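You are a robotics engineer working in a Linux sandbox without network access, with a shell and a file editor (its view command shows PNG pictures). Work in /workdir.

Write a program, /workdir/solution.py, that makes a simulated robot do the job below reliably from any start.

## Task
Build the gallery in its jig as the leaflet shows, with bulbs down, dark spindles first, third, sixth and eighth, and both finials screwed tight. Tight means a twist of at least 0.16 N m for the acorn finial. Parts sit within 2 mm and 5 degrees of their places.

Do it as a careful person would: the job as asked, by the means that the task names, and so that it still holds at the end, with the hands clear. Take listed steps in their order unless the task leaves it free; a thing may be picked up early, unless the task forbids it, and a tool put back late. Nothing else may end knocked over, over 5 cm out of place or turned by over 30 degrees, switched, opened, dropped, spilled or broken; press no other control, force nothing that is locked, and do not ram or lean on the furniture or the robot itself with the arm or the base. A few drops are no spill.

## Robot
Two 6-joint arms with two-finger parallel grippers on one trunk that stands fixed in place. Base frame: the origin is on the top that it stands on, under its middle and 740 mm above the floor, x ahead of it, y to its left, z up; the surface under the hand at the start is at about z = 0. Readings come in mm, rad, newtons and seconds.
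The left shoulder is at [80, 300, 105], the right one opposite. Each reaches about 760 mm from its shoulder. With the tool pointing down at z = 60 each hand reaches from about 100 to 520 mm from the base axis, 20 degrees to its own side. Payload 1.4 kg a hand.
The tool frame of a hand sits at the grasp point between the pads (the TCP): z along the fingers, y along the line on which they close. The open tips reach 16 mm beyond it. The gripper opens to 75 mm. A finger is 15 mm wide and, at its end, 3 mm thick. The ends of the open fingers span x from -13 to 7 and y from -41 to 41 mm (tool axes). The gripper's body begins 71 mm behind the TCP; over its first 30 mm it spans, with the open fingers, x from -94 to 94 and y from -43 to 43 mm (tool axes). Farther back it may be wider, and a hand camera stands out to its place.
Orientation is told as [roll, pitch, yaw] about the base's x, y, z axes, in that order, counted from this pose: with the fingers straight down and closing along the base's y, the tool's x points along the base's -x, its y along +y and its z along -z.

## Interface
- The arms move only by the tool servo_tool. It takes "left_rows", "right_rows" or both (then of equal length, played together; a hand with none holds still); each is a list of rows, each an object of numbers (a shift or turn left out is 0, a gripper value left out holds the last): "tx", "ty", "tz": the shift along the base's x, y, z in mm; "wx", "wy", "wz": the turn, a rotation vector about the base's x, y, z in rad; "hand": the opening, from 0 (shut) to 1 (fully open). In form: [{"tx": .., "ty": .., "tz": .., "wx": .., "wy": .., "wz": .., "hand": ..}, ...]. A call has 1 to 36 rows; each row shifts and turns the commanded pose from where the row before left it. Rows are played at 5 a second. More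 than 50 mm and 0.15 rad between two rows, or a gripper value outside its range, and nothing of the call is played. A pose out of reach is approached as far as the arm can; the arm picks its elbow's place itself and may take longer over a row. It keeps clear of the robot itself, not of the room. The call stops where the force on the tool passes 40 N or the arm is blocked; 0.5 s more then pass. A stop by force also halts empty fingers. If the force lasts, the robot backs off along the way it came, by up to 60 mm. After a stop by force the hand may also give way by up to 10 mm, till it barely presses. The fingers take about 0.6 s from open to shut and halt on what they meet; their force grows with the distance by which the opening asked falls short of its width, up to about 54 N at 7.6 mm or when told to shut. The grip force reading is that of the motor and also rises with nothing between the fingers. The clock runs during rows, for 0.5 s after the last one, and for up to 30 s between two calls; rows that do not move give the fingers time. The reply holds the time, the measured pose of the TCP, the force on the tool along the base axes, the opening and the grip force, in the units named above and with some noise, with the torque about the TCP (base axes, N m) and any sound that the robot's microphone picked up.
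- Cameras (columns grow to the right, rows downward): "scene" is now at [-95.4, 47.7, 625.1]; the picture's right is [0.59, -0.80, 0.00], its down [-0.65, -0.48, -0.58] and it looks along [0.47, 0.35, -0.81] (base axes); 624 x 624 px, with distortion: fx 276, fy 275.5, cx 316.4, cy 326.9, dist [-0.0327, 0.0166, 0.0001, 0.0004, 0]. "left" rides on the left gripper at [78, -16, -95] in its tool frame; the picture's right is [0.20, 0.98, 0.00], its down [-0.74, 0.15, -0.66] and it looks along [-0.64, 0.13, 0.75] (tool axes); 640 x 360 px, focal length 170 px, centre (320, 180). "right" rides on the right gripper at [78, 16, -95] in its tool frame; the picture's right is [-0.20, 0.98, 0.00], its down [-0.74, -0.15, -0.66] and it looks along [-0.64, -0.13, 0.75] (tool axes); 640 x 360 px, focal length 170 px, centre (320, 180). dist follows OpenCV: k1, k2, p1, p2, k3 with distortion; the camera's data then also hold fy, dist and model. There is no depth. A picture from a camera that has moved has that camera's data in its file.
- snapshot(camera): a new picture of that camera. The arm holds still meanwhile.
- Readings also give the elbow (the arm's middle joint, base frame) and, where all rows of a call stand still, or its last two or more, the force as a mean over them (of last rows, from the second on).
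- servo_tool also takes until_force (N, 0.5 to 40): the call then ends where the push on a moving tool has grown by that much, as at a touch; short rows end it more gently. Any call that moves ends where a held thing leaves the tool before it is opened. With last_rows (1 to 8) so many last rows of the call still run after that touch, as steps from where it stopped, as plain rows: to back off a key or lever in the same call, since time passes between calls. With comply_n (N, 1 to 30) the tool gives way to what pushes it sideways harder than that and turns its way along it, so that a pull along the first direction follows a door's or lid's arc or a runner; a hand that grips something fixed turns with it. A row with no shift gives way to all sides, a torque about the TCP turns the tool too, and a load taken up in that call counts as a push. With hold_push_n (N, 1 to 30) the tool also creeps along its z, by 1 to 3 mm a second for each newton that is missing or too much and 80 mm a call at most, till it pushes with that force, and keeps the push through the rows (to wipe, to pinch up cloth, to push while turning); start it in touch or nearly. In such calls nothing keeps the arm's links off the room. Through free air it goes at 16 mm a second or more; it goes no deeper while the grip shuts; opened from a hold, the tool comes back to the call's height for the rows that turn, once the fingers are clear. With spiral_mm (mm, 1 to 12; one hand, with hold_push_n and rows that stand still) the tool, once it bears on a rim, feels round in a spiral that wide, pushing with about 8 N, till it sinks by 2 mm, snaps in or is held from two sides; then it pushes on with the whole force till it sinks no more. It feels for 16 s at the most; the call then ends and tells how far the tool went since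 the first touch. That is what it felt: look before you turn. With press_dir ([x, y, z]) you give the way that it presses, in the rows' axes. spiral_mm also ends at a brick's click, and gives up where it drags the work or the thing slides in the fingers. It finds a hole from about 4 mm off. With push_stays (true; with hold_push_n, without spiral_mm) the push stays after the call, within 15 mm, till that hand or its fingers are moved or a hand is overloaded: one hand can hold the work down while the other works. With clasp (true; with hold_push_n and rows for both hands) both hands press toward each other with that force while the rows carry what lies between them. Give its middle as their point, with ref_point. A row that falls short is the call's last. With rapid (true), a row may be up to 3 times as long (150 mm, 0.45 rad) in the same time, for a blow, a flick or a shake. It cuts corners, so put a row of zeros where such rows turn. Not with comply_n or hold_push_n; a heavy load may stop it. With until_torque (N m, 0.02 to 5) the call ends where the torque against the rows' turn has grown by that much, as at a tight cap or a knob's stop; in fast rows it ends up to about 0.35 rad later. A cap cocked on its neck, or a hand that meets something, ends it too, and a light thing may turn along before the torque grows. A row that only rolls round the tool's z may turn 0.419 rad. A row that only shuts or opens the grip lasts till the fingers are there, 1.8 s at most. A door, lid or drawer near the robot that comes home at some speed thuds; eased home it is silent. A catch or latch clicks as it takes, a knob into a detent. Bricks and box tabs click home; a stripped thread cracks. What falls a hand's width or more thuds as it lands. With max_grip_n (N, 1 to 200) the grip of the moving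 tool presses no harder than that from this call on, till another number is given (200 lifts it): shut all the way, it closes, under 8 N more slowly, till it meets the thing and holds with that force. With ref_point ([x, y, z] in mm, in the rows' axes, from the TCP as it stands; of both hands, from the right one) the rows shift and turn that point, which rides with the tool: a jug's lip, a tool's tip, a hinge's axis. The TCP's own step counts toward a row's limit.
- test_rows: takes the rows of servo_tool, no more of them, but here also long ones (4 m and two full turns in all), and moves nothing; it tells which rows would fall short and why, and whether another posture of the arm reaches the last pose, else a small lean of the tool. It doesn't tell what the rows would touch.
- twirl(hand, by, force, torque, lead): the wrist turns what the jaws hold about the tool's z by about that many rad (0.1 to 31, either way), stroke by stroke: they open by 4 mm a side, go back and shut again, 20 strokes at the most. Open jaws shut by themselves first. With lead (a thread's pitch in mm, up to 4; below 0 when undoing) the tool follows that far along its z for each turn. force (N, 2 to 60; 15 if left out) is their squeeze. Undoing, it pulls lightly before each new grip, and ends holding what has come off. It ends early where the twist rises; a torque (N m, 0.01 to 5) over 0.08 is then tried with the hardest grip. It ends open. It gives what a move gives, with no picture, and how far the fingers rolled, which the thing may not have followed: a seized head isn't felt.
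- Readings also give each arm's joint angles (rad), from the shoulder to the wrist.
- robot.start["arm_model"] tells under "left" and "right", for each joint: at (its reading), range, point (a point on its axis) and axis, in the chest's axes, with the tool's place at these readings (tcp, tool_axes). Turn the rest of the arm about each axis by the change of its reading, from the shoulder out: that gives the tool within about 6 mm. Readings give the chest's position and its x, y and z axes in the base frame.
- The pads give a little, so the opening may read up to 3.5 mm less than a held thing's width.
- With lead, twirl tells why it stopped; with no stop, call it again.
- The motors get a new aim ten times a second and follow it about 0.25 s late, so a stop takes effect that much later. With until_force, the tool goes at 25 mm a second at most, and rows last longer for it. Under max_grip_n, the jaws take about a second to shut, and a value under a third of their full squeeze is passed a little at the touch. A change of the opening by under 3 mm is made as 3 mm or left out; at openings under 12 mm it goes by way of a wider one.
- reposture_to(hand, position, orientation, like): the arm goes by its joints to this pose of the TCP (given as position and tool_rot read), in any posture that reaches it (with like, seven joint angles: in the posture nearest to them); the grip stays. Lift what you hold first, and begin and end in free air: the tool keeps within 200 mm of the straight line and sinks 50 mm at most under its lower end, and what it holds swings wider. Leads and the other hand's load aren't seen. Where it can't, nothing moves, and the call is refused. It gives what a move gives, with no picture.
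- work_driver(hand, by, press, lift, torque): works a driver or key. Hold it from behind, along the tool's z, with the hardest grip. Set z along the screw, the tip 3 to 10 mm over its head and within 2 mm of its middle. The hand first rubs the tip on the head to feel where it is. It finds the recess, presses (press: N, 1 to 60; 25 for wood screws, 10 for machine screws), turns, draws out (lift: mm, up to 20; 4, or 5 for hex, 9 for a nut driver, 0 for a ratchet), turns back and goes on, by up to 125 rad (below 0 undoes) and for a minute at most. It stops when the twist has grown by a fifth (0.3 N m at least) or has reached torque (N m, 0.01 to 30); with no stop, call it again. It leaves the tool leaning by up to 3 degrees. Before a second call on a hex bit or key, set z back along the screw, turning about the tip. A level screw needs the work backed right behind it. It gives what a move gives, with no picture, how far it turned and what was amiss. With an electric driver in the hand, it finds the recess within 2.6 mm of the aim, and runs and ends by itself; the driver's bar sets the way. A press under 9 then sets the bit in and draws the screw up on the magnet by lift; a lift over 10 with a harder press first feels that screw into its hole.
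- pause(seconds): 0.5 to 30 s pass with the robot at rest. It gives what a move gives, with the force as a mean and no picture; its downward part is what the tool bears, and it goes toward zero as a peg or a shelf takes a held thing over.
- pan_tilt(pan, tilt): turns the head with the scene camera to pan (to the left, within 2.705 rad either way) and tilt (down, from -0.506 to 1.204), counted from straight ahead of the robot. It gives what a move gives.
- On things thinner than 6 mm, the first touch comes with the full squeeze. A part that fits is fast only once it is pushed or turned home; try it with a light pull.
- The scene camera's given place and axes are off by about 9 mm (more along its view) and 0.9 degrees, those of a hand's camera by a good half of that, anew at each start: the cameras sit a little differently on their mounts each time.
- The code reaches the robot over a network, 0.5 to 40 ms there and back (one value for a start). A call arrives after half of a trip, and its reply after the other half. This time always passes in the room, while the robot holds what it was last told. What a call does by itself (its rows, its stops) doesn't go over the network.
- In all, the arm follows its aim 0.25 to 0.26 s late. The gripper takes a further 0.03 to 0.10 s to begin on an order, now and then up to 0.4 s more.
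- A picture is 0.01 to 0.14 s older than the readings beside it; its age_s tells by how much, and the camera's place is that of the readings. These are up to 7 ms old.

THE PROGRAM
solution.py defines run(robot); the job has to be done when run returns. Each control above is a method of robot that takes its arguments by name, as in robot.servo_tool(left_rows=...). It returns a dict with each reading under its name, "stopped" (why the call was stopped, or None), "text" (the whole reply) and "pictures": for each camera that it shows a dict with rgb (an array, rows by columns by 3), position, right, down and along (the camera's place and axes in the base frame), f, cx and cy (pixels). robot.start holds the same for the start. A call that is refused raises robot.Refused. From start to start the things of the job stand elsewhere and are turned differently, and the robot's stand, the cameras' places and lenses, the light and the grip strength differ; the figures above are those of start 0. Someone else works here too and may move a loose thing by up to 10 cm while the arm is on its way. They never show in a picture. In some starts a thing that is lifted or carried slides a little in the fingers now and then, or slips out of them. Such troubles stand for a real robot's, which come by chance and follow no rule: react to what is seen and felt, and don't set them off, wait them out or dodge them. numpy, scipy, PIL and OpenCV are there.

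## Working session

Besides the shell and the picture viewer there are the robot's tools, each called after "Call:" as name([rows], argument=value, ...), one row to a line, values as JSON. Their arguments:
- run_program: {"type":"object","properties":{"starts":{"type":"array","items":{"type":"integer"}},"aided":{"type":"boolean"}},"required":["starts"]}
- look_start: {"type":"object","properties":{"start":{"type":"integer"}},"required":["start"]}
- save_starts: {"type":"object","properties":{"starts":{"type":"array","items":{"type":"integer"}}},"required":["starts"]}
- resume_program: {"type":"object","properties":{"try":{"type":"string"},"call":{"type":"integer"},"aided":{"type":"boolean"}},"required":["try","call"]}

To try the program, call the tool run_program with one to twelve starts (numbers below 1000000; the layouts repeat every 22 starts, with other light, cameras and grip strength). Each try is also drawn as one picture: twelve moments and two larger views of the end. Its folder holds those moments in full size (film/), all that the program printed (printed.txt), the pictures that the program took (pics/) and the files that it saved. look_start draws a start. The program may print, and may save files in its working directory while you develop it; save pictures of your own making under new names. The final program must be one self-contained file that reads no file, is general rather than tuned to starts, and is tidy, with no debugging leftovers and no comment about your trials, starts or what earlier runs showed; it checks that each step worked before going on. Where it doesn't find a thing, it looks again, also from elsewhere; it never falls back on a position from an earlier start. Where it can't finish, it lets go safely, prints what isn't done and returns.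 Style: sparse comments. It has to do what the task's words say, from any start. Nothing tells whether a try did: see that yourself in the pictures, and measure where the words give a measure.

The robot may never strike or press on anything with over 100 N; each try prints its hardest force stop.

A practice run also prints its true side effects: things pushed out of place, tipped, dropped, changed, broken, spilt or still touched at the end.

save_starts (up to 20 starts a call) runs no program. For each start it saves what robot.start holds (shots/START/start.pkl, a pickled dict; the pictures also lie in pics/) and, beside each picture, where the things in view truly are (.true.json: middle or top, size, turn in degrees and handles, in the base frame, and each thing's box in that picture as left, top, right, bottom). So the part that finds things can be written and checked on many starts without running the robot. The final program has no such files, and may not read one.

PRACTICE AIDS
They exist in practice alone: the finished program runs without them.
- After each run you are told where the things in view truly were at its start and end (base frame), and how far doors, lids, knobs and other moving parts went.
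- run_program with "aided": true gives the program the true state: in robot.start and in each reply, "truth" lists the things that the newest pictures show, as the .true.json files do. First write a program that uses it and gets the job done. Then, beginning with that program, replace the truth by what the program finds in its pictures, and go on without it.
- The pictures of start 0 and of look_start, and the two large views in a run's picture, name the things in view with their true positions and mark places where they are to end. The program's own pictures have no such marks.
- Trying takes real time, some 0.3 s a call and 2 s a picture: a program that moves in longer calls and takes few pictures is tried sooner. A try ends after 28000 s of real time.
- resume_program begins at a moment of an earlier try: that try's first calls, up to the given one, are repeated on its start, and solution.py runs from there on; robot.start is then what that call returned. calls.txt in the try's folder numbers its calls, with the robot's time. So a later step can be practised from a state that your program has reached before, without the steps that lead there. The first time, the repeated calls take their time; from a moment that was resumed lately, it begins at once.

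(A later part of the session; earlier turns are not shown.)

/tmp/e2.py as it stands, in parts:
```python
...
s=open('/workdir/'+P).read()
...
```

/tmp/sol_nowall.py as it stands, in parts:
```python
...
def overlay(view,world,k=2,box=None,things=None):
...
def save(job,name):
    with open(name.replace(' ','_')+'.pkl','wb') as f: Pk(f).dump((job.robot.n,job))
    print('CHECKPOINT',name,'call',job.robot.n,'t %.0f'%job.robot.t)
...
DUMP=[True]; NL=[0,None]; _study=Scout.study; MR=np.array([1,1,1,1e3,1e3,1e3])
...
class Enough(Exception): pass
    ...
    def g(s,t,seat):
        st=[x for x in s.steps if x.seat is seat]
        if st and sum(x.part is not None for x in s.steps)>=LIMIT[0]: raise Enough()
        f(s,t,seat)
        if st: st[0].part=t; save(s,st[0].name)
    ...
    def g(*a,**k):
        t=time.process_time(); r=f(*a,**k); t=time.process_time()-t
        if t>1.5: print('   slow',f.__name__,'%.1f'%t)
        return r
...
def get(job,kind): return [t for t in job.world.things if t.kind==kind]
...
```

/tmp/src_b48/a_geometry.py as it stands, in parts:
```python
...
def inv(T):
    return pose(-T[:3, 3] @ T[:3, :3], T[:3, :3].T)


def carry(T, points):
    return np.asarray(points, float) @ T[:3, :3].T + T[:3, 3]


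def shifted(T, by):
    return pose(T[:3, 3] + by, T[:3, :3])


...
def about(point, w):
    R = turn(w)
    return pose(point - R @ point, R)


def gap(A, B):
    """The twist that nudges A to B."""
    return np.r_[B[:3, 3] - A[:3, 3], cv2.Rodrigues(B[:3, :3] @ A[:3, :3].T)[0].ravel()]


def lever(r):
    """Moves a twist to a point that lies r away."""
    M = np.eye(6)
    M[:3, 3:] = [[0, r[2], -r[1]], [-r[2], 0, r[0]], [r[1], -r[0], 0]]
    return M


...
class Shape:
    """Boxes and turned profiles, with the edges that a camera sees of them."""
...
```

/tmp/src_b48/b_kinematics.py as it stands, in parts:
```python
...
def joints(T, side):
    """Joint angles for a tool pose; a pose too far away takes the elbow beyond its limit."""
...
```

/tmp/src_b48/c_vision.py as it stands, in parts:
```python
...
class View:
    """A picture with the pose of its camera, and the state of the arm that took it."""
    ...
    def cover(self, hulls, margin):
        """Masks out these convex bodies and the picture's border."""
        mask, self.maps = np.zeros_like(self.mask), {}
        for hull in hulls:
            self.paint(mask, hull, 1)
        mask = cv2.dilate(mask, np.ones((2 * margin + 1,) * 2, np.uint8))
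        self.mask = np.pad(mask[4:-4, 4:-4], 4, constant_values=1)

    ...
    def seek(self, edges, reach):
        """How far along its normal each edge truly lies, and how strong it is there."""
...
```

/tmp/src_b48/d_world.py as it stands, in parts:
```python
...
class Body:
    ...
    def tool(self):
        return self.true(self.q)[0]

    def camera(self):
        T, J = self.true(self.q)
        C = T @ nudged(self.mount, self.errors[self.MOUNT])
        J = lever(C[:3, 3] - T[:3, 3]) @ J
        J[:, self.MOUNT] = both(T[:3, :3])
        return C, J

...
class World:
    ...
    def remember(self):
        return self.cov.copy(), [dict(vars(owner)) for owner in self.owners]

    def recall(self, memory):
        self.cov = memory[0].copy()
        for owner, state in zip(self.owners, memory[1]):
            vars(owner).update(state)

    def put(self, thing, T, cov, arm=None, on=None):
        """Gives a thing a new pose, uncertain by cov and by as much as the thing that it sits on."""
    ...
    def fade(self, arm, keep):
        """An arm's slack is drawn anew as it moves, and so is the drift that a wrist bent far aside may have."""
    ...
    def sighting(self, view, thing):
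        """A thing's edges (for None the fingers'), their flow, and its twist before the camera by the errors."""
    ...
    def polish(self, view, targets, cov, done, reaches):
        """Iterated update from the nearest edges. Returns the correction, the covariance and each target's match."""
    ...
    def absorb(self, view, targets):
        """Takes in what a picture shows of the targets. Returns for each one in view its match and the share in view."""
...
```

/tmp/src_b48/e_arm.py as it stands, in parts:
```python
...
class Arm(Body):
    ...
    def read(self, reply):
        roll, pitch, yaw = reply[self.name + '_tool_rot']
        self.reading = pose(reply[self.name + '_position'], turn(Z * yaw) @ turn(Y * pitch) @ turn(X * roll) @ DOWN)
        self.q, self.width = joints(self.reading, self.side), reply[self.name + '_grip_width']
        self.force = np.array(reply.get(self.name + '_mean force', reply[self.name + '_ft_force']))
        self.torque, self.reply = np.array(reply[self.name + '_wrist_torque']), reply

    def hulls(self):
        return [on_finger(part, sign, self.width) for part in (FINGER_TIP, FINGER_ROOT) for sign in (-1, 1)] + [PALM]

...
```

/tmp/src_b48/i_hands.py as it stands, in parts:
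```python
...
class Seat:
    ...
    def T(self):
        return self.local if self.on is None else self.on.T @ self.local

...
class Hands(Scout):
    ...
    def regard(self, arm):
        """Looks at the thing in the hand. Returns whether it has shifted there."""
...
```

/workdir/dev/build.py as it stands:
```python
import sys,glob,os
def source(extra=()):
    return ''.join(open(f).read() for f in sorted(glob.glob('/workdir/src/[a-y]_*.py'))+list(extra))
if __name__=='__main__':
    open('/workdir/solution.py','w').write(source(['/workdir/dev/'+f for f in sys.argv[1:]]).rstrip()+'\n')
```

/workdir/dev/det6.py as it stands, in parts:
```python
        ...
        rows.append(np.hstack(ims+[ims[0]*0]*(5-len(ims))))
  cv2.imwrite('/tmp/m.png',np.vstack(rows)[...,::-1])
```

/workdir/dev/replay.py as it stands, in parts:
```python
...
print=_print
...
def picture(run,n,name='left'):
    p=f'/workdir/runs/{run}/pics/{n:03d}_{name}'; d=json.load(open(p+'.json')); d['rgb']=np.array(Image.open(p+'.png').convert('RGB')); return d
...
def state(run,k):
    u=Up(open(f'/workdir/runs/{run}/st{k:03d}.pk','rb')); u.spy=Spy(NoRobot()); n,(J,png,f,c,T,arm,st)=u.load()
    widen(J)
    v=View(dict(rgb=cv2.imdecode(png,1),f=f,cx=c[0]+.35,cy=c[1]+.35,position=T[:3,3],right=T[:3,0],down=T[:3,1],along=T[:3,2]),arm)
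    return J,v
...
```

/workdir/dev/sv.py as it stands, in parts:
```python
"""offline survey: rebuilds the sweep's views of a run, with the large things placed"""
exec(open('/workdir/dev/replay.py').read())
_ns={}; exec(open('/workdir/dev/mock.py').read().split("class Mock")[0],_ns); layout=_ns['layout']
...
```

```bash
cd /workdir && cat src/c_vision.py; sed -n 1,75p src/h_scout.py
```

```text
# ---------------------------------------------------------------- pictures

class View:
    """A picture with the pose of its camera, and the state of the arm that took it."""

    def __init__(self, picture, arm=None):
        self.rgb, self.f, self.arm = picture['rgb'], float(picture['f']), arm
        self.centre = np.float32([picture['cx'], picture['cy']]) - 0.35
        if 'dist' in picture:
            ideal = np.array([[self.f, 0, picture['cx']], [0, self.f, picture['cy']], [0, 0, 1]])
            real = ideal.copy()
            real[1, 1] = picture['fy']
            self.rgb = cv2.undistort(self.rgb, real, np.array(picture['dist']), None, ideal)
        u, _, v = np.linalg.svd(np.array([picture['right'], picture['down'], picture['along']]).T)
        self.T = pose(picture['position'], u @ v)
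        soft = cv2.GaussianBlur(self.rgb.astype(np.float32), (0, 0), 0.6) + 40
        self.tones = cv2.transform(soft, np.array([[0.33, 0.33, 0.33], [1.2, -1.2, 0], [0.45, 0.45, -0.9]], np.float32))
        self.light = np.log((soft[..., 1] + 2 * soft[..., 2]) / 3 - 15)  # on wood, red is the first to burn out
        self.mask = np.zeros(self.rgb.shape[:2], np.uint8)
        self.cover([], 0)
        if arm is not None:
            self.state = arm.q, arm.sense, arm.width

    @property
    def eye(self):
        return self.T[:3, 3]

    def project(self, points):
        v = (points - self.eye) @ self.T[:3, :3]
        return self.centre + self.f * v[..., :2] / np.maximum(v[..., 2:], 1), v[..., 2]

    def onto(self, pixels, z):
        """Where the sight lines of these pixels meet the level z."""
        rays = np.c_[(pixels - self.centre) / self.f, np.ones(len(pixels))] @ self.T[:3, :3].T
        return self.eye + rays * ((z - self.eye[2]) / np.minimum(rays[:, 2], -1e-6))[:, None]

    def index(self, pixels):
        high, wide = self.mask.shape
        x, y = np.clip(pixels[..., 0] + 0.5, 0, wide - 1), np.clip(pixels[..., 1] + 0.5, 0, high - 1)
        return y.astype(np.int32) * wide + x.astype(np.int32)

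    def shows(self, pixels, depth):
        return (depth > 20) & (self.mask.take(self.index(pixels)) == 0)

    def paint(self, image, hull, value):
        pixels, depth = self.project(hull)
        if depth.max() > 5:
            cv2.fillConvexPoly(image, cv2.convexHull(np.clip(pixels, -9e3, 9e3).round().astype(np.int32)), value)

    def cover(self, hulls, margin):
        """Masks out these convex bodies and the picture's border."""
        mask, self.maps = np.zeros_like(self.mask), {}
        for hull in hulls:
            self.paint(mask, hull, 1)
        mask = cv2.dilate(mask, np.ones((2 * margin + 1,) * 2, np.uint8))
        self.mask = np.pad(mask[4:-4, 4:-4], 4, constant_values=1)

    def sample(self, image, pixels):
        return cv2.remap(image, np.float32(pixels[..., 0]), np.float32(pixels[..., 1]), cv2.INTER_LINEAR, borderMode=cv2.BORDER_REPLICATE)

    def flow(self, points, about):
        """How the points move in the picture under a twist about a point."""
        R = self.T[:3, :3]
        v = (points - self.eye) @ R
        J = self.f * (R.T[:2] - (v[:, :2] / v[:, 2:])[..., None] * R.T[2]) / v[:, 2, None, None]
        return np.concatenate([J, np.cross((points - about)[:, None], J)], 2)

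    def seek(self, edges, reach):
        """How far along its normal each edge truly lies, and how strong it is there."""
        count = int(reach.max() * 2) + 4
        k, normal = np.arange(-count, count + 1) * 0.5, edges.normal[:, None]
        across = edges.pixels[:, None] + k[:, None] * normal
        profile = sum(self.sample(self.tones, across + a * normal[..., ::-1] * [1, -1]) for a in (-0.8, 0, 0.8)) / 3
        slope, k = profile[:, 2:] - profile[:, :-2], k[2:-2]
        e = norm(slope) / profile[..., 0].mean(1)[:, None]
        e[(edges.kind[:, None] == Shape.HOLE) & (slope[..., 0] < 0)] = 0
        before, at, after, reach = e[:, :-2], e[:, 1:-1], e[:, 2:], reach[:, None]
        peak = (at >= before) & (at > after) & (np.abs(k) <= reach + 0.25)
        merit = peak * at / (at + 0.1) * np.exp(-0.5 * (k / reach) ** 2)
        i = np.arange(len(e)), merit.argmax(1)
        offset = k[i[1]] + 0.25 * (before[i] - after[i]) / np.minimum(before[i] - 2 * at[i] + after[i], -1e-6)
        return np.where(peak[i], offset, 9), at[i] * peak[i]

    def lines(self):
        """The strength of the thinned edges, and the direction of their normals."""
        gx, gy = (cv2.Sobel(self.tones, cv2.CV_32F, i, 1 - i, scale=0.125) / self.tones[..., :1] for i in (1, 0))
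        xx, xy, yy = (cv2.transform(m, np.ones((1, 3))) for m in (gx * gx, gx * gy, gy * gy))
        total, angle = xx + yy, np.arctan2(*(cv2.GaussianBlur(m, (0, 0), 1) for m in (2 * xy, xx - yy))) / 2
        slope = [(np.sqrt(total) * part(angle) * 1e4).astype(np.int16) for part in (np.cos, np.sin)]
        ridge = (cv2.Canny(*slope, 150, 150, L2gradient=True) > 0) & (self.mask == 0)
        return ridge * total / (total + 0.035 ** 2), angle

    def edge_map(self, blur):
        """The edges, blurred, for eight directions. Only the last map is kept."""
        if blur not in self.maps:
            strength, angle = self.lines()
            shares = (strength * cv2.pow(np.square(np.cos(angle - k * np.pi / 8)), 6) for k in range(8))
            self.maps = {blur: np.array([cv2.convertScaleAbs(cv2.GaussianBlur(share, (0, 0), blur), alpha=640 * blur)
                                         for share in shares]).reshape(8, -1)}
        return self.maps[blur]

    def support(self, pixels, normal, blur):
        way = (np.arctan2(normal[..., 1], normal[..., 0]) * (8 / np.pi) + 8.5).astype(np.int32) & 7
        return self.edge_map(blur).take(way * self.mask.size + self.index(pixels)) / np.float32(255)

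    def batches(self, shape, poses):
        """Those of many poses that may be in view: their numbers, axes and places before the camera, and the eye in them."""
        pixels, depth = self.project(poses[:, :3, 3])
        beyond = (np.abs(pixels - self.centre) - self.centre).max(1) * depth / self.f
        near = np.nonzero((depth > 20) & (beyond < shape.radius))[0]
        for first in range(0, len(near), 500):
            local = np.float32(inv(self.T) @ poses[near[first:first + 500]])
            R, p = local[:, :3, :3], local[:, :3, 3:]
            yield near[first:first + 500], R, p, -(p * R).sum(1)

    def cast(self, R, p, points):
        """The pixels of a shape's points, given as columns, for a batch of poses, and which of them are in view."""
        v = (R @ points + p).swapaxes(1, 2)
        pixels = v[..., :2] * (self.f / np.maximum(v[..., 2:], 1)) + self.centre
        return pixels, self.shows(pixels, v[..., 2])

    def moments(self, shape, poses):
        """For each pose: weighted sums of the products of 1, a turned part's normals and the brightness seen there."""
        sums, points, normals = np.zeros((len(poses), 5, 5)), shape.skin[:, :3], shape.skin[:, 3:]
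        terms = np.insert(normals, 0, 1, axis=1)
        products = (terms[:, None] * terms[..., None]).reshape(-1, 16)
        for i, R, p, eye in self.batches(shape, poses):
            (pixels, shown), far = self.cast(R, p, points.T), norm(eye - np.float32(shape.middle))[:, None]
            facing, light = (eye @ normals.T - dot(points, normals)) / far, self.sample(self.light, pixels)
            weight = (shown & (facing > 0.2)) * facing * np.minimum(200 / far, 1.5) ** 2
            sums[i, :4, :4] = (weight @ products).reshape(-1, 4, 4)
            sums[i, :4, 4], sums[i, 4, 4] = weight * light @ terms, dot(weight * light, light)
        return sums

    def merit(self, shape, poses, blur, every):
        """The support for a shape's edges at each of many poses, and the weight of the edges in view."""
        out = np.zeros((2, len(poses)))
        for i, R, p, eye in self.batches(shape, poses):
            points, normal, kind = shape.edges(eye, every)
            pixels, shown = self.cast(R, p, points)
            weight = shown * Shape.WEIGHT.take(kind)
            out[:, i] = dot(weight, self.support(pixels, (R @ normal).swapaxes(1, 2), blur)), weight.sum(1)
        return out * every / shape.count * np.minimum(300 / norm(poses[:, :3, 3] - self.eye), 1.5)

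    def hunt(self, edges, flow, cov, rng):
        """Random search, coarse to fine, for the twist that lays the edges on the picture."""
        root = np.linalg.cholesky(cov + 1e-12 * np.eye(6))
        i = rng.permutation(len(flow))[:300]
        flow = flow[i] @ root
        spread = np.sqrt((flow ** 2).sum((1, 2)).mean())
        tries = rng.normal(size=(3000, 6))
        for k, blur in enumerate([b for b in (5, 3) if b < spread * 0.7] + [2, 2, 1, 1, 1]):
            pixels = edges.pixels[i] + (tries @ flow.reshape(-1, 6).T).reshape(len(tries), -1, 2)
            merit = self.support(pixels, edges.normal[i], blur).mean(1) - 0.002 * (tries ** 2).sum(1)
            best = tries[np.argsort(-merit)[:30]]
            tries = np.vstack([best, np.repeat(best, 25, 0) + rng.normal(size=(750, 6)) * 0.3 * 0.65 ** k])
        return root @ best[0]


class Edges:
    """Edge points as a view shows them, without those that something hides."""

    def __init__(self, view, points, normal, kind, ok):
        self.points, self.kind = points[ok], kind[ok]
        self.pixels = view.project(self.points)[0]
        self.normal = unit((normal[ok] @ view.T[:3, :3])[:, :2])

    def __len__(self):
        return len(self.points)

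    @classmethod
    def of(cls, view, shape, T, blockers):
        eye = carry(inv(T), view.eye)
        points, normal, kind = (part.T for part in shape.edges(eye))
        if not shape.boxes:
            beside = points + 0.8 * unit(normal)
            kind[(kind == Shape.RIM) & shape.hides(eye, 2 * beside - eye)] = Shape.CREASE
        points = carry(T, points)
        ok = view.shows(*view.project(points)) & (kind != Shape.UNSEEN)
        rays = unit(points - view.eye)
        for other, place in [(shape, T), *blockers]:
            to = carry(place, other.middle) - view.eye
            i = np.nonzero(ok & (to @ to - (rays @ to) ** 2 < other.radius ** 2))[0]
            if len(i):
                back = inv(place)
                ok[i] = ~other.hides(carry(back, view.eye), carry(back, points[i]), -0.25 if place is T else 0.3)
        return cls(view, points, normal @ T[:3, :3].T, kind, ok)

    @classmethod
    def of_fingers(cls, view, T, width):
        lines = []
        for sign in (-1, 1):
            inside = width / 2 - sign * carry(inv(T), view.eye)[1]
            for path, seen in ((FINGER_FRONT, True), (FINGER_BACK, inside > 5), (FINGER_INNER, inside < -3)):
                path = carry(T, on_finger(path, sign, width))
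                lines += [(a + (b - a) * f, b - a) for a, b in zip(path, path[1:]) if seen for f in np.linspace(0.1, 0.9, 8)]
        points, tangent = np.array(lines).transpose(1, 0, 2)
        return cls(view, points, np.cross(tangent, points - view.eye), np.zeros(len(points), int), np.ones(len(points), bool))


def evidence(edges, rows, offset, strength, miss, tolerance):
    """Information matrix and vector of a twist, less what a bias common to all edges could explain."""
    weight = (strength > 0.03) * strength / (strength + 0.1) / (1 + (miss / tolerance) ** 2) ** 2
    weight *= Shape.WEIGHT[edges.kind]
    weight /= 0.4 ** 2 * (1 + weight.sum() / 80)
    A = np.c_[rows, edges.normal, edges.kind == Shape.RIM, edges.kind == Shape.HOLE]
    H, g = A.T @ (weight[:, None] * A), A.T @ (weight * offset)
    bias = np.linalg.inv(H[6:, 6:] + np.diag(np.array([0.12, 0.12, 0.25, 0.3]) ** -2))
    return H[:6, :6] - H[:6, 6:] @ bias @ H[6:, :6], g[:6] - H[:6, 6:] @ bias @ g[6:]


def agreement(edges, strength, miss):
    weight = Shape.WEIGHT[edges.kind]
    return weight @ ((strength > 0.03) & (np.abs(miss) < 0.9)) / weight.sum()


# ---------------------------------------------------------------- looking about

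# Bearing from straight ahead to the arm's own side, radius, height, tilt, roll, sway and opening.
SURVEY = {'left': [(0, 280, 210, 0.35, 0, 0, 75), (-0.9, 300, 210, 0.35, -0.7, 0, 30), (-0.7, 300, 210, 0.35, 1.2, -0.3, 75),
                   (-0.1, 320, 210, 0.4, -1.3, 0.3, 50), (0.2, 230, 290, 0.8, -0.3, 0, 75), (0.6, 300, 210, 0.35, -1.2, 0, 50),
                   (0.7, 380, 200, 0.42, 0.4, 0, 30), (0.9, 200, 200, 0.3, 0, 0, 75), (1.3, 380, 200, 0.42, 0.2, 0, 75),
                   (1.7, 330, 210, 0.35, -1.1, 0.3, 50)],
          'right': [(0, 280, 210, 0.35, 0, 0, 75), (-0.9, 300, 210, 0.35, -0.7, 0, 30), (-0.7, 300, 210, 0.35, 1.2, -0.3, 75),
                    (-0.4, 230, 290, 0.8, -0.3, 0, 75), (-0.1, 320, 210, 0.4, -1.3, 0.3, 50)]}
PARK = {'left': (1.0, 220, 220, 0.45, 0, 0), 'right': (0, 240, 450, 1.3, 0, 0)}
GONE, OLD_VIEWS = 0.45, 13


def stance(side, bearing, radius, z, tilt, roll, sway):
    R = turn(Z * bearing * side)
    return pose(base_of(side) + R @ X * radius + Z * z, R @ turn(Y * -tilt) @ turn(X * sway * side) @ turn(Z * roll * side) @ DOWN)


def outlooks(arm, room, spot, aside, distance):
    """Free poses of a hand that points at a spot, or else beyond it, the best first."""
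    bearing = heading(spot - base_of(arm.side))
    for beyond, more, share, tilt in product((0, 50, 100), (0, 50, 100), (1, 0.6, 0.3, 0), np.arange(0.25, 1.05, 0.1)):
        R, aim = turn(Z * (bearing + aside * share)) @ turn(Y * -tilt) @ DOWN, spot + turn(Z * bearing) @ X * beyond
        H = pose(aim - R[:, 2] * (more + max(distance, (110 - spot[2]) / np.cos(tilt))), R)
        if leeway(arm.aim(H)) > 0.06 and room.hand_clearance(H, arm.side, FULL_OPEN) > 20:
            yield H


def rating(sights):
    """The mean match over some sights."""
    match, share = np.array([*sights, (0, 0.05)]).T
    return match @ share / share.sum()


class Scout:
    """Moves the arms through free air and keeps track of where things are."""

    def __init__(self, robot):
        self.robot, self.world = robot, World()
        self.arms = [Arm(robot, self.world, name) for name in ('left', 'right')]
        self.active = self.arms[0]

    def new(self, kind):
        return self.world.enlist(Thing(kind))

    def known(self, *but):
        return [t for t in self.world.things if t.arm is None and t not in but]

    def room(self, arm, *but, more=()):
        return Room([*self.known(*but), *more], [other for other in self.arms if other not in (arm, self.active)])

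    def park(self, arm):
        self.travel(arm, stance(arm.side, *PARK[arm.name]))

    def use(self, arm):
        """Parks the other arm. An arm's first pictures tell how it truly stands."""
        if arm is not self.active:
            self.park(self.active)
            self.active = arm
        if not arm.ready:
            sights = [sight for view in self.sweep(arm) for sight in self.world.review(view, self.known() + [None]).values()]
            arm.ready = rating(sights) > SEEN

    def try_travel(self, arm, T, width=None):
        """Returns whether there was a free way to T."""
        goal, width = arm.aim(T), width if arm.held is None else None
        load = [] if arm.held is None else [carry(arm.held.T, arm.held.shape.cloud[::2])]
        legs = leeway(goal) > 0 and route(arm, self.room(arm), goal, {round(width or arm.width), round(arm.width)}, load)
        for k, leg in enumerate(legs or []):
            if leg and not arm.follow(leg, 1 if 0 < k < len(legs) - 1 else 0.7, width=width if k == 1 else None):
                raise Trouble('the arm was stopped on its way')
        if legs:
            arm.relax()
        return bool(legs)
```

```bash
cd /workdir && sed -n 1,75p src/f_planner.py | grep -n "" | sed -n '1,5p'; grep -n "GRIPS\|class Grip\|STEEP" src/*.py | head -20; sed -n '/^class Grip/,/^def stance_for/p' src/f_planner.py; cat dev/devlib.py | head -40
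```

```text
1:# ---------------------------------------------------------------- planning
2:
3:# Solids are a centre, half sizes, and whether they are round. These are the robot's mast and pedestals, with a margin.
4:FRAME = np.array([(0, 0, 350, 22, 22, 350, 1), (0, 0, 20, 55, 55, 20, 1), (60, 300, 70, 52, 52, 70, 1),
5:                  (60, -300, 70, 52, 52, 70, 1), (60, 300, 0, 45, 155, 45, 0), (60, -300, 0, 45, 155, 45, 0)], float)
src/f_planner.py:107:class Grip:
src/f_planner.py:121:STEEP, SLANTED = np.radians(np.arange(-30, 51, 10)), np.radians(np.arange(-160, 161, 10))
src/f_planner.py:122:GRIPS = {
src/f_planner.py:123:    'foot rail': [Grip(9, 36, t, 10, 4, x, abs(x) / 15) for t in STEEP for x in (0, -50, 50)],
src/f_planner.py:124:    'top rail': [Grip(8, 30, t, 10, 3, x, abs(x) / 15) for t in STEEP for x in (0, -50, 50, -90, 90)],
src/f_planner.py:125:    'spindle': [Grip(62, 14, t, 10) for t in STEEP] + [Grip(62, 14, t, 13, cost=2) for t in SLANTED]
src/f_planner.py:128:    'finial': [Grip(8, 28, t, 10, 2.5) for t in STEEP] + [Grip(8, 28, t, pad, cost=pad / 2 - 4) for t in SLANTED for pad in (10, 13)],
src/f_planner.py:133:TURNS = {kind: np.array([flat(0, 0, 0, a) for a in np.arange(0, 6.28, np.pi if 'rail' in kind else np.pi / 12)]) for kind in GRIPS}
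src/i_hands.py:100:        ways = {way: (price(*way), None) for way in product(self.arms, GRIPS[thing.kind])}
src/i_hands.py:127:        if thing.kind in GRIPS and arm.held is None and thing.match < GONE:
src/j_builder.py:72:        for arm, grip in product(self.arms, GRIPS['finial'][:len(STEEP)]):
class Grip:
    """A way to hold a thing: the tool's pose in its frame, tilted in the fingers' plane, and the width there."""

    def __init__(self, height, width, tilt, pad, floor=-99.0, along=0.0, cost=0.0):
        R = turn(Y * -tilt) @ DOWN
        T = pose((along, 0, height) - R @ (Z * pad), R)
        self.T = shifted(T, Z * max(0, floor - carry(T, FINGER_TIP)[:, 2].min()))
        self.width, self.tilt, self.cost = width, tilt, cost + 1.5 * min(abs(tilt - 0.1), 1.2) ** 1.5

    def feels(self, opening):
        """Whether shut fingers read as they do with this grip."""
        return abs(opening + 1.2 - self.width) < 3


STEEP, SLANTED = np.radians(np.arange(-30, 51, 10)), np.radians(np.arange(-160, 161, 10))
GRIPS = {
    'foot rail': [Grip(9, 36, t, 10, 4, x, abs(x) / 15) for t in STEEP for x in (0, -50, 50)],
    'top rail': [Grip(8, 30, t, 10, 3, x, abs(x) / 15) for t in STEEP for x in (0, -50, 50, -90, 90)],
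    'spindle': [Grip(62, 14, t, 10) for t in STEEP] + [Grip(62, 14, t, 13, cost=2) for t in SLANTED]
    + [Grip(28, 16.5, t, 13, cost=4) for t in SLANTED if 0.8 < abs(t) < 2.3],
    'post': [Grip(53, 24, t, pad, cost=(pad - 9) / 2) for t in SLANTED[5:-5] for pad in (9, 12)],
    'finial': [Grip(8, 28, t, 10, 2.5) for t in STEEP] + [Grip(8, 28, t, pad, cost=pad / 2 - 4) for t in SLANTED for pad in (10, 13)],
}
WIDE, AJAR = 13, 7

# The moves of a thing onto itself. A post may also be turned upside down.
TURNS = {kind: np.array([flat(0, 0, 0, a) for a in np.arange(0, 6.28, np.pi if 'rail' in kind else np.pi / 12)]) for kind in GRIPS}
SYMMETRIES = {**TURNS, 'post': np.vstack([TURNS['post'], pose(Z * POST[-1][1], DOWN) @ TURNS['post']])}


def approach(H):
    """The steepest way up that keeps a thing between the fingers."""
    return unit(Z - H[:3, 1] * H[2, 1])


def stance_for(arm, room, poses, width, rises, sight=None):
import sys,pickle,time,os,copy
np.set_printoptions(precision=2,suppress=True,linewidth=200)
def overlay(view,world,k=2,box=None,things=None):
    im=view.rgb.copy(); im[view.mask>0]=(im[view.mask>0]*.6).astype(np.uint8)+np.uint8([0,0,40]); im=cv2.resize(im,None,fx=k,fy=k,interpolation=cv2.INTER_CUBIC)
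    for t in things or world.things:
        e=Edges.of(view,t.shape,t.place,[(o.shape,o.place) for o in world.things if o is not t])
        col=(0,255,255) if (t.match or 0)>.45 else (255,0,255)
        for a,b in zip(e.pixels,e.normal):
            d=b[::-1]*[1,-1]*.6*k; c=(a+.5)*k-.5
            cv2.line(im,tuple(np.round((c-d)*16).astype(int)),tuple(np.round((c+d)*16).astype(int)),col,1,cv2.LINE_AA,4)
    if box: im=im[box[1]*k:box[3]*k,box[0]*k:box[2]*k]
    return im[::-1,::-1].copy()
def from_truth(truth):
    out=[]
    for t in truth:
        if 'yaw' not in t: continue
        n=t['name']; x,y,z=t['centre']; yaw=np.radians(t['yaw']); lo=t['foot_top_z'][0]
        if t['tilt']>3: continue
        if n=='gallery jig': out.append(('jig',flat(x,y,0,yaw),n))
        elif 'board' in n: out.append(('stand' if 'right' in n else 'board',flat(x,y,0,yaw+np.pi/2),n))
        else:
            for k in ('foot rail','top rail','spindle','post','finial'):
                if k in n: out.append((k,flat(x,y,lo,yaw),n))
    return out
```

```bash
cd /workdir && sed -n 76,140p src/h_scout.py && cat > /tmp/r499.py <<'E'
exec(open('/workdir/dev/replay.py').read())
J,v0=state('049_start499',88)
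a=J.arms[0]; w=J.world; t=a.held; DUMP[0]=False
print('in hand',t.T[:3,3],t.T[:3,2],'sd',np.sqrt(np.diag(w.cov)[t.index])*MR)
seat=[s for s in J.steps if s.name=='end post 1'][0].seat
T0=t.T.copy(); tiles=[]
for n in (482,486,488,495,501,509,520,530,547,557,567,576,613):
    d=picture('048_start499',n); v=View(d); a.q=joints(v.T@inv(a.mount),1); a.width=22.6; v=View(d,a); w.fade(a,0.9)
    mem=w.remember(); res=[]
    for piv in np.arange(-0.45,0.46,0.075):
      for sl in (-4,-2,0,2,4):
        w.recall(mem)
        t.T=about(np.array([0,0,9.]),Y*piv)@shifted(T0,a.tool[2,:3]*[1,0,1]*sl)
        cov=np.diag(np.array([1.5,.3,1.5,.005,.04,.005])**2); M=lever(t.T[:3,3]-Z*9); w.put(t,t.T,M@cov@M.T,arm=a)
        v.T=a.camera()[0]; v.cover([carry(a.tool,h) for h in a.hulls()],2)
        done,after,m=w.polish(v,[t],w.cov,np.zeros(len(w.cov)),(3,2,1.6,1.6))
        e,fl,_=w.sighting(v,t); off,st=v.seek(e,np.full(len(e),1.6)); wt=Shape.WEIGHT[e.kind]
        sc=(wt*(st/(st+.05))*np.exp(-.5*(off/.5)**2)).sum()/wt.sum()
        res.append((sc,m.get(t,0),piv,sl,t.T.copy()))
    res.sort(key=lambda r:-r[0]); w.recall(mem)
    t.T=res[0][4]; _study(J,v) if 0 else w.absorb(v,[x for x in w.things if x is not t]+[None])
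    rel=inv(seat.T)@t.place
    def desc(T): g=gap(T0,T); return '%5.1f %5.1f piv %4.0f'%(g[0],g[2],g[4]*1e3)
    print(n,' | '.join('%.2f %.2f %s'%(r[0],r[1],desc(r[4])) for r in res[:1]+res[8:9]+res[20:21]),' foot of post on seat',rel[:3,3],'axis',rel[:3,2])
    tiles.append(overlay(v,w,3,(260,0,400,190),[t,J.foot]))
    t.T=T0
while len(tiles)%5: tiles.append(tiles[0]*0)
Image.fromarray(np.vstack([np.hstack(tiles[i:i+5]) for i in range(0,len(tiles),5)])).resize((1680,1368)).save('/tmp/m.png')
E
python /tmp/r499.py
```

```text
    def travel(self, arm, T, width=None):
        if not self.try_travel(arm, T, width):
            raise Trouble('there is no free way for the arm')

    def study(self, view):
        seen = self.world.absorb(view, self.world.things)
        for thing in self.world.things:
            thing.match, thing.share = seen.get(thing, (0, 0))
        return view

    def look(self, arm):
        return self.study(arm.snapshot())

    def shown(self, base):
        """Whether the last picture shows a thing, and what sits on it, where they are believed to be."""
        return rating((t.match, t.share) for t in self.known() if t.base is base) > GONE

    def glance(self, arm, base):
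        """The same for a new picture, without learning from it: the same view over again tells nothing new."""
        memory = self.world.remember()
        self.look(arm)
        there = self.shown(base)
        self.world.recall(memory)
        return there

    def sweep(self, arm):
        """Pictures of the whole table from high above it."""
        return [arm.snapshot() for *way, width in SURVEY[arm.name] if self.try_travel(arm, stance(arm.side, *way), width)]

    def peek(self, arm, spot, asides, distance=110):
        """Pictures of a spot from close by, each from as far to that side as the arm can go."""
        views = []
        for aside in asides:
            with suppress(Trouble):
                if any(self.try_travel(arm, H, FULL_OPEN) for H in outlooks(arm, self.room(arm), spot, aside, distance)):
                    views.append(self.look(arm))
        return views

    def pick_out(self, thing, views, wanted, ends=np.maximum):
        """Gives a thing the pose that fits the views best. Returns its match and share in each view."""
        world, thing.T = self.world, None
        for view in views:
            world.review(view, [])
            mask_known(view, self.known())
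        before, tried, best = world.remember(), [], (0, world.remember(), {})
        for merit, T, cov in search(thing.kind, views, self.known(), wanted, world.rng, ends):
            middle = carry(T, thing.shape.middle)
            if len(tried) < 4 and all(norm(middle - other) > 10 or abs(T[:3, 2] @ axis) < 0.9 for other, axis in tried):
                tried.append((middle, T[:3, 2]))
                world.put(thing, T, cov)
                sights = {view: sight for view in views for sight in world.review(view, [thing]).values()}
                score = rating(sights.values()) + 2 * merit
                if score > best[0] and abs(thing.middle[2] - middle[2]) < 6:
                    best = score, world.remember(), sights
                world.recall(before)
        world.recall(best[1])
        return best[2]

    def find(self, arm, thing, views, wanted=on_table):
        """Seeks a thing in the views, and makes sure of it from close by. The newest pictures join the views."""
        refused = [around(a, 25) for a, b in combinations(thing.blanks, 2) if norm(a - b) < 25]
        small = thing.kind in SMALL

        def left_over(points):
            return np.all([on_table(points), wanted(points), *(~near(points) for near in refused)], axis=0)
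in hand [26.02  0.   54.33] [-0.5   0.   -0.87] sd [ 0.72  0.41  0.61 10.2  12.37 10.2 ]
482 0.43 0.71   6.3  -7.0 piv  154 | 0.38 0.64   4.7  -3.0 piv   81 | 0.28 0.46  14.4 -11.7 piv  395  foot of post on seat [  7.22   6.86 102.59] axis [-0.13 -0.07  0.99]
486 0.44 0.70   5.9  -6.7 piv  125 | 0.37 0.64   4.7  -3.1 piv   81 | 0.28 0.55   3.6  -0.5 piv   24  foot of post on seat [  6.83   6.94 101.62] axis [-0.1  -0.06  0.99]
488 0.40 0.66   6.2  -6.7 piv  151 | 0.36 0.59   3.8   1.4 piv   62 | 0.31 0.49  22.3 -10.6 piv  438  foot of post on seat [ 8.07  6.55 92.19] axis [-0.13 -0.07  0.99]
495 0.42 0.70   7.3  -6.9 piv  159 | 0.36 0.58   5.4   0.4 piv  108 | 0.31 0.58  11.5 -14.3 piv  397  foot of post on seat [ 6.38  5.94 91.05] axis [-0.13 -0.08  0.99]
501 0.42 0.67   7.4  -7.0 piv  165 | 0.36 0.58   5.7   0.2 piv  116 | 0.32 0.61   5.6  -5.9 piv  126  foot of post on seat [ 6.78  7.04 92.17] axis [-0.13 -0.08  0.99]
509 0.41 0.71   7.7  -7.0 piv  169 | 0.36 0.56   6.1  -0.2 piv  125 | 0.30 0.56   6.6  -8.2 piv  185  foot of post on seat [ 8.63  4.46 91.46] axis [-0.15 -0.08  0.99]
520 0.45 0.70  11.0  -8.7 piv  281 | 0.40 0.68  11.8 -11.0 piv  317 | 0.30 0.48  15.1 -11.5 piv  385  foot of post on seat [10.19  9.84 90.39] axis [-0.23 -0.14  0.96]
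530 0.47 0.73  12.1  -9.7 piv  289 | 0.41 0.65  12.5 -10.9 piv  318 | 0.29 0.57   9.5  -2.6 piv  143  foot of post on seat [16.06  6.95 89.65] axis [-0.26 -0.13  0.96]
547 0.48 0.81  12.2  -9.9 piv  288 | 0.43 0.73  12.0  -9.9 piv  274 | 0.31 0.60   9.6  -3.0 piv  139  foot of post on seat [10.69 10.36 47.14] axis [-0.23 -0.14  0.96]
557 0.45 0.81  12.5 -10.4 piv  287 | 0.39 0.72  14.3 -14.3 piv  395 | 0.30 0.55  16.8  -9.7 piv  348  foot of post on seat [11.46  7.24 47.26] axis [-0.24 -0.13  0.96]
567 0.45 0.71  12.2 -10.0 piv  285 | 0.37 0.59  11.1  -5.3 piv  241 | 0.29 0.50   8.2  -8.6 piv  167  foot of post on seat [13.78 11.59 40.26] axis [-0.24 -0.14  0.96]
576 0.45 0.74  12.2 -10.1 piv  284 | 0.38 0.60  11.2  -5.4 piv  252 | 0.30 0.50   9.0 -11.7 piv  269  foot of post on seat [12.95 10.41 39.43] axis [-0.24 -0.13  0.96]
613 0.39 0.63  11.2  -5.5 piv  240 | 0.37 0.67  12.3 -10.1 piv  294 | 0.29 0.45   8.1  -8.4 piv  169  foot of post on seat [11.    8.36 36.98] axis [-0.2  -0.11  0.97]
```

View /tmp/m.png

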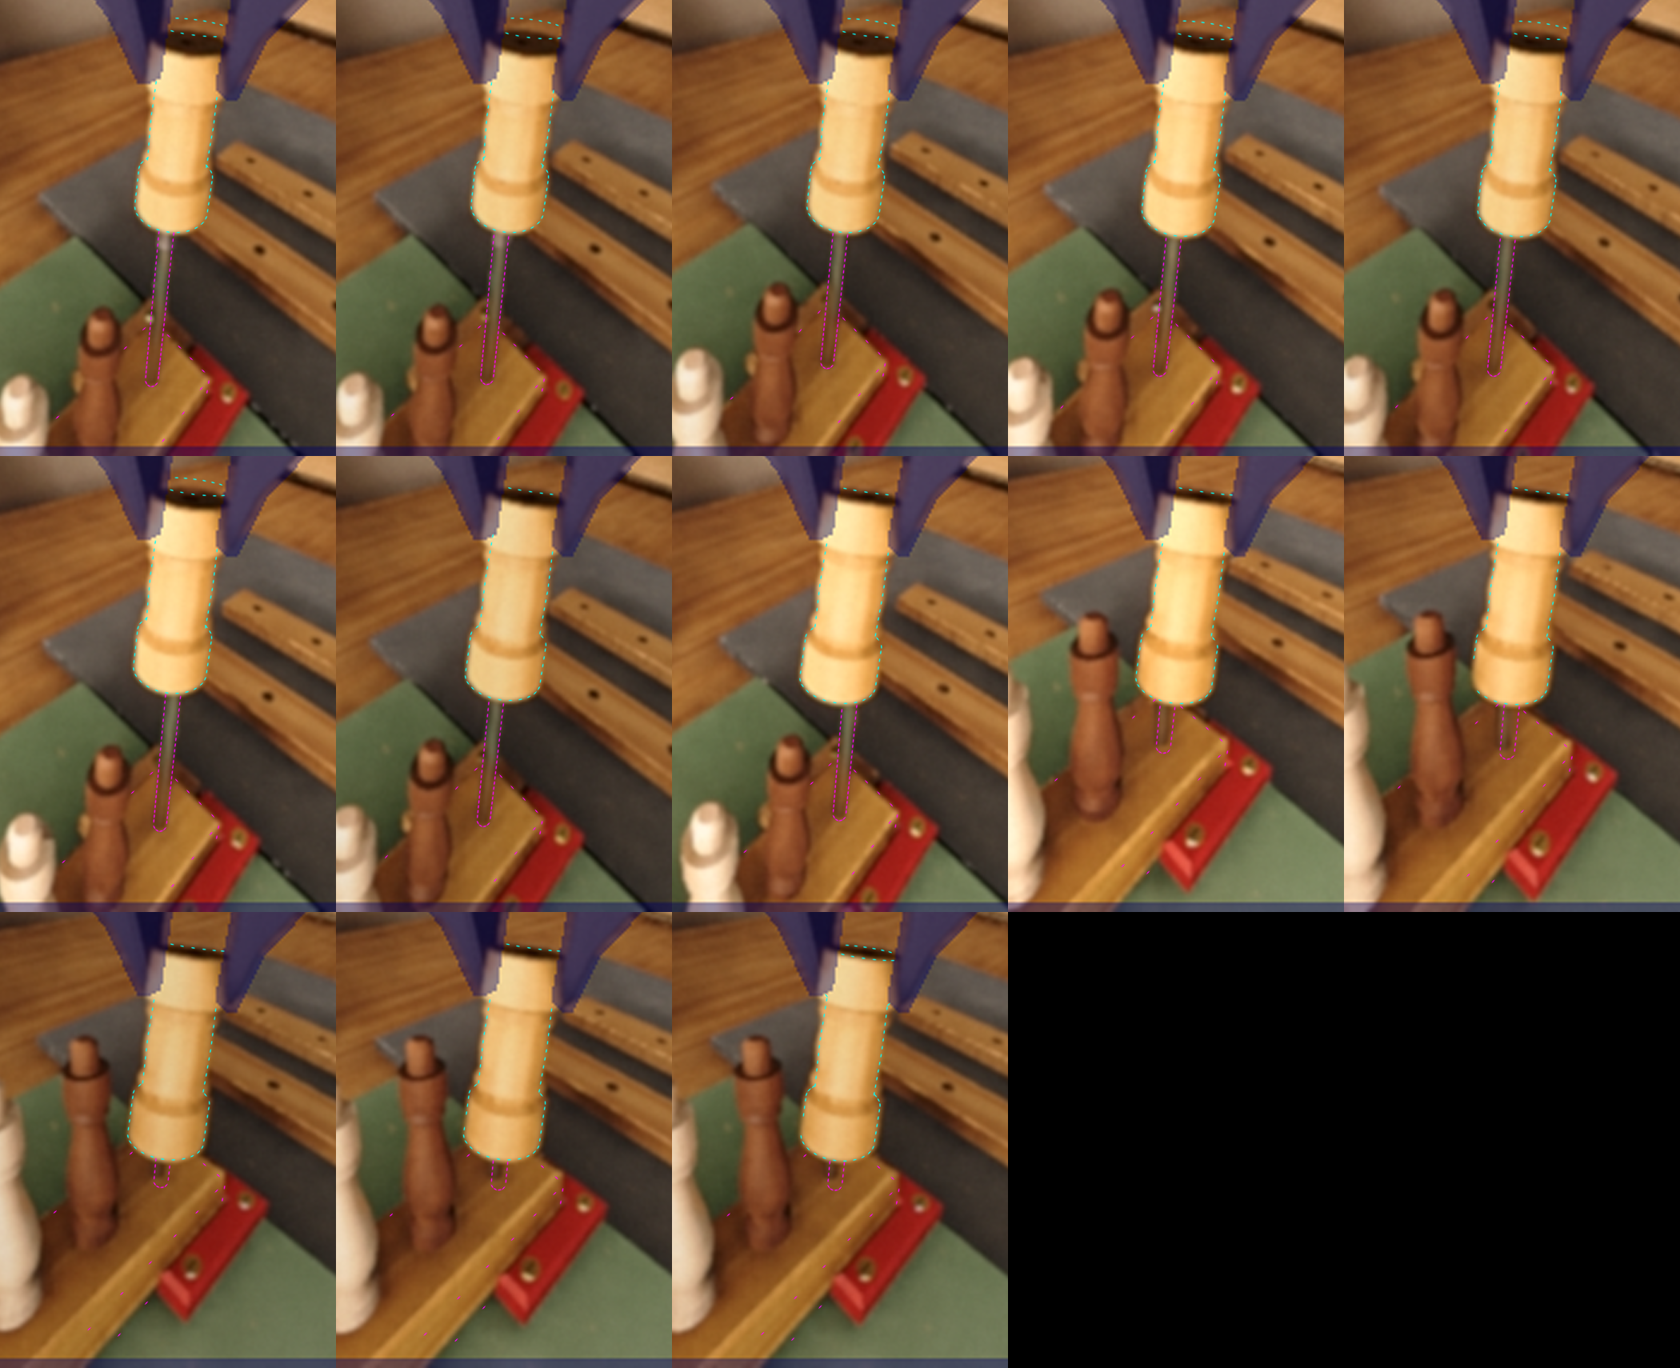

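```bash
cd /workdir && cat > /tmp/r499b.py <<'E'
exec(open('/workdir/dev/replay.py').read())
J,v0=state('049_start499',88)
a=J.arms[0]; w=J.world; t=a.held; DUMP[0]=False
seat=[s for s in J.steps if s.name=='end post 1'][0].seat
T0=t.T.copy(); tiles=[]
v0.T=a.camera()[0]; v0.cover([carry(a.tool,h) for h in a.hulls()],2); tiles.append(overlay(v0,w,4,(270,55,380,185),[t]))
for n in (482,486,488,495,501,509,520):
    d=picture('048_start499',n); v=View(d); a.q=joints(v.T@inv(a.mount),1); a.width=22.6; v=View(d,a); w.fade(a,0.9)
    if n==482: v.T=a.camera()[0]; v.cover([carry(a.tool,h) for h in a.hulls()],2); tiles.append(overlay(v,w,4,(270,55,380,185),[t]))
    a.snapshot=lambda: v
    print(n,J.regard(a),(gap(T0,t.T)*MR).round(1),(inv(seat.T)@t.place)[:3,3]); del a.snapshot
    tiles.append(overlay(v,w,4,(270,55,380,185),[t]))
tiles=tiles[:8]
Image.fromarray(np.vstack([np.hstack(tiles[i:i+4]) for i in range(0,len(tiles),4)])).save('/tmp/m.png')
E
python /tmp/r499b.py
```

```text
  look 1 [0] t0 [ 0.7 -0.4 -0.2 -0.7  0.6 -0.6] ji93 fo74 *po35 st91 sp71 sp78 le79 [0. 0. 0. 0. 0. 0.]
  also 1 [0] t0 [ 0.7 -0.4 -0.2 -0.7  0.6 -0.6] ji93 fo74 *po53 st91 sp71 sp78 le79 [ 0.  0.  0.  0. -0.  0.]
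  also 1 [0] t0 [ 0.7 -0.4 -0.2 -0.7  0.6 -0.6] ji93 fo74 *po61 st91 sp71 sp78 le79 [ 0.  0. -0. -0. -0. -0.]
  also 1 [0] t0 [ 0.7 -0.4 -0.2 -0.7  0.6 -0.6] ji93 fo74 *po54 st91 sp71 sp78 le79 [ 0.   0.   0.   0.1 -0.  -0.1]
482 True [ 0.  0. -0. -0. -0. -0.] [-0.23  1.96 99.8 ]
  look 2 [0] t0 [ 0.1 -0.5 -0.  -1.1  0.4 -4.7] ji91 fo70 *po61 st90 sp79 sp79 le100 [ 0.   0.   0.  -0.1 -0.   0. ]
  also 2 [0] t0 [ 0.1 -0.5 -0.  -1.1  0.4 -4.7] ji91 fo70 *po54 st90 sp79 sp79 le100 [0.  0.  0.  0.1 0.  0.2]
  also 2 [0] t0 [ 0.1 -0.5 -0.  -1.1  0.4 -4.7] ji91 fo70 *po61 st90 sp79 sp79 le100 [ 0.   0.  -0.   0.1  0.  -0.1]
  also 2 [0] t0 [ 0.1 -0.5 -0.  -1.1  0.4 -4.7] ji91 fo70 *po55 st90 sp79 sp79 le100 [ 0.   0.  -0.   0.2 -0.  -0.1]
486 False [ 0.   0.   0.  -0.1 -0.  -0. ] [-0.22  2.28 98.93]
  look 3 [0] t0 [ 0.2 -0.1 -0.1  0.4  0.3  0.5] ji91 fo73 *po62 st91 sp75 sp69 le97 [ 0.   0.   0.  -0.2 -0.   0. ]
  also 3 [0] t0 [ 0.2 -0.1 -0.1  0.4  0.3  0.5] ji91 fo73 *po61 st91 sp75 sp69 le97 [ 0.   0.   0.  -0.2 -0.   0. ]
  also 3 [0] t0 [ 0.2 -0.1 -0.1  0.4  0.3  0.5] ji91 fo73 *po62 st91 sp75 sp69 le97 [ 0.   0.   0.  -0.2 -0.  -0.1]
  also 3 [0] t0 [ 0.2 -0.1 -0.1  0.4  0.3  0.5] ji91 fo73 *po58 st91 sp75 sp69 le97 [ 0.   0.   0.  -0.1 -0.  -0.1]
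488 False [ 0.   0.   0.  -0.3 -0.  -0. ] [ 0.83  1.78 89.63]
  look 4 [0] t0 [ 0.1  0.2 -0.   0.5  0.3  2.7] ji86 fo73 *po63 st90 sp88 sp82 le100 [-0.   0.   0.  -0.   0.  -0.3]
  also 4 [0] t0 [ 0.1  0.2 -0.   0.5  0.3  2.7] ji86 fo73 *po54 st90 sp88 sp82 le100 [ 0.   0.   0.  -0.3 -0.  -0.2]
  also 4 [0] t0 [ 0.1  0.2 -0.   0.5  0.3  2.7] ji86 fo73 *po60 st90 sp88 sp82 le100 [ 0.   0.  -0.  -0.2 -0.   0.3]
  also 4 [0] t0 [ 0.1  0.2 -0.   0.5  0.3  2.7] ji86 fo73 *po54 st90 sp88 sp82 le100 [ 0.   0.   0.  -0.  -0.  -0.1]
495 False [-0.   0.   0.  -0.3 -0.  -0.3] [-1.78  0.63 88.97]
  look 5 [0] t0 [-0.2 -0.4 -0.1 -1.3  0.6 -3.2] ji86 fo70 *po60 st90 sp70 sp74 le100 [ 0.   0.   0.   0.1  0.  -0.3]
  also 5 [0] t0 [-0.2 -0.4 -0.1 -1.3  0.6 -3.2] ji86 fo70 *po55 st90 sp70 sp74 le100 [ 0.   0.   0.  -0.2  0.  -0. ]
  also 5 [0] t0 [-0.2 -0.4 -0.1 -1.3  0.6 -3.2] ji86 fo70 *po61 st90 sp70 sp74 le100 [ 0.   0.   0.   0.2  0.  -0.3]
  also 5 [0] t0 [-0.2 -0.4 -0.1 -1.3  0.6 -3.2] ji86 fo70 *po56 st90 sp70 sp74 le100 [-0.   0.   0.   0.1  0.  -0. ]
501 False [-0.   0.   0.  -0.2 -0.  -0.7] [-1.53  1.64 90.15]
  look 6 [0] t0 [ 0.1  0.1 -0.   0.6 -0.6  1.3] ji86 fo77 *po63 st91 sp81 sp69 le100 [-0.   0.   0.  -0.   0.  -0.1]
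  also 6 [0] t0 [ 0.1  0.1 -0.   0.6 -0.6  1.3] ji86 fo77 *po56 st91 sp81 sp69 le100 [ 0.   0.   0.  -0.   0.   0.4]
  also 6 [0] t0 [ 0.1  0.1 -0.   0.6 -0.6  1.3] ji86 fo77 *po60 st91 sp81 sp69 le100 [ 0.   0.   0.  -0.3 -0.   0.2]
  also 6 [0] t0 [ 0.1  0.1 -0.   0.6 -0.6  1.3] ji86 fo77 *po57 st91 sp81 sp69 le100 [0.  0.  0.  0.4 0.  0.4]
509 False [-0.   0.   0.  -0.3 -0.  -0.8] [ 0.13 -1.08 89.45]
  look 7 [0] t0 [-0.1 -0.  -0.1 -0.  -0.3 -0.3] ji88 fo62 *po66 st89 sp82 sp67 le100 [ 0.   0.   0.   0.6 -0.   0.4]
  also 7 [0] t0 [-0.1 -0.  -0.1 -0.  -0.3 -0.3] ji88 fo62 *po63 st89 sp82 sp67 le100 [ 0.   0.   0.  -0.6 -0.  -0.2]
  also 7 [0] t0 [-0.1 -0.  -0.1 -0.  -0.3 -0.3] ji88 fo62 *po68 st89 sp82 sp67 le100 [ 0.   0.   0.  -0.8 -0.  -0.2]
  also 7 [0] t0 [-0.1 -0.  -0.1 -0.  -0.3 -0.3] ji88 fo62 *po60 st89 sp82 sp67 le100 [ 0.   0.   0.  -0.7  0.   0.1]
520 False [-0.   0.   0.   0.4 -0.  -0.3] [-1.71  2.68 88.64]
```

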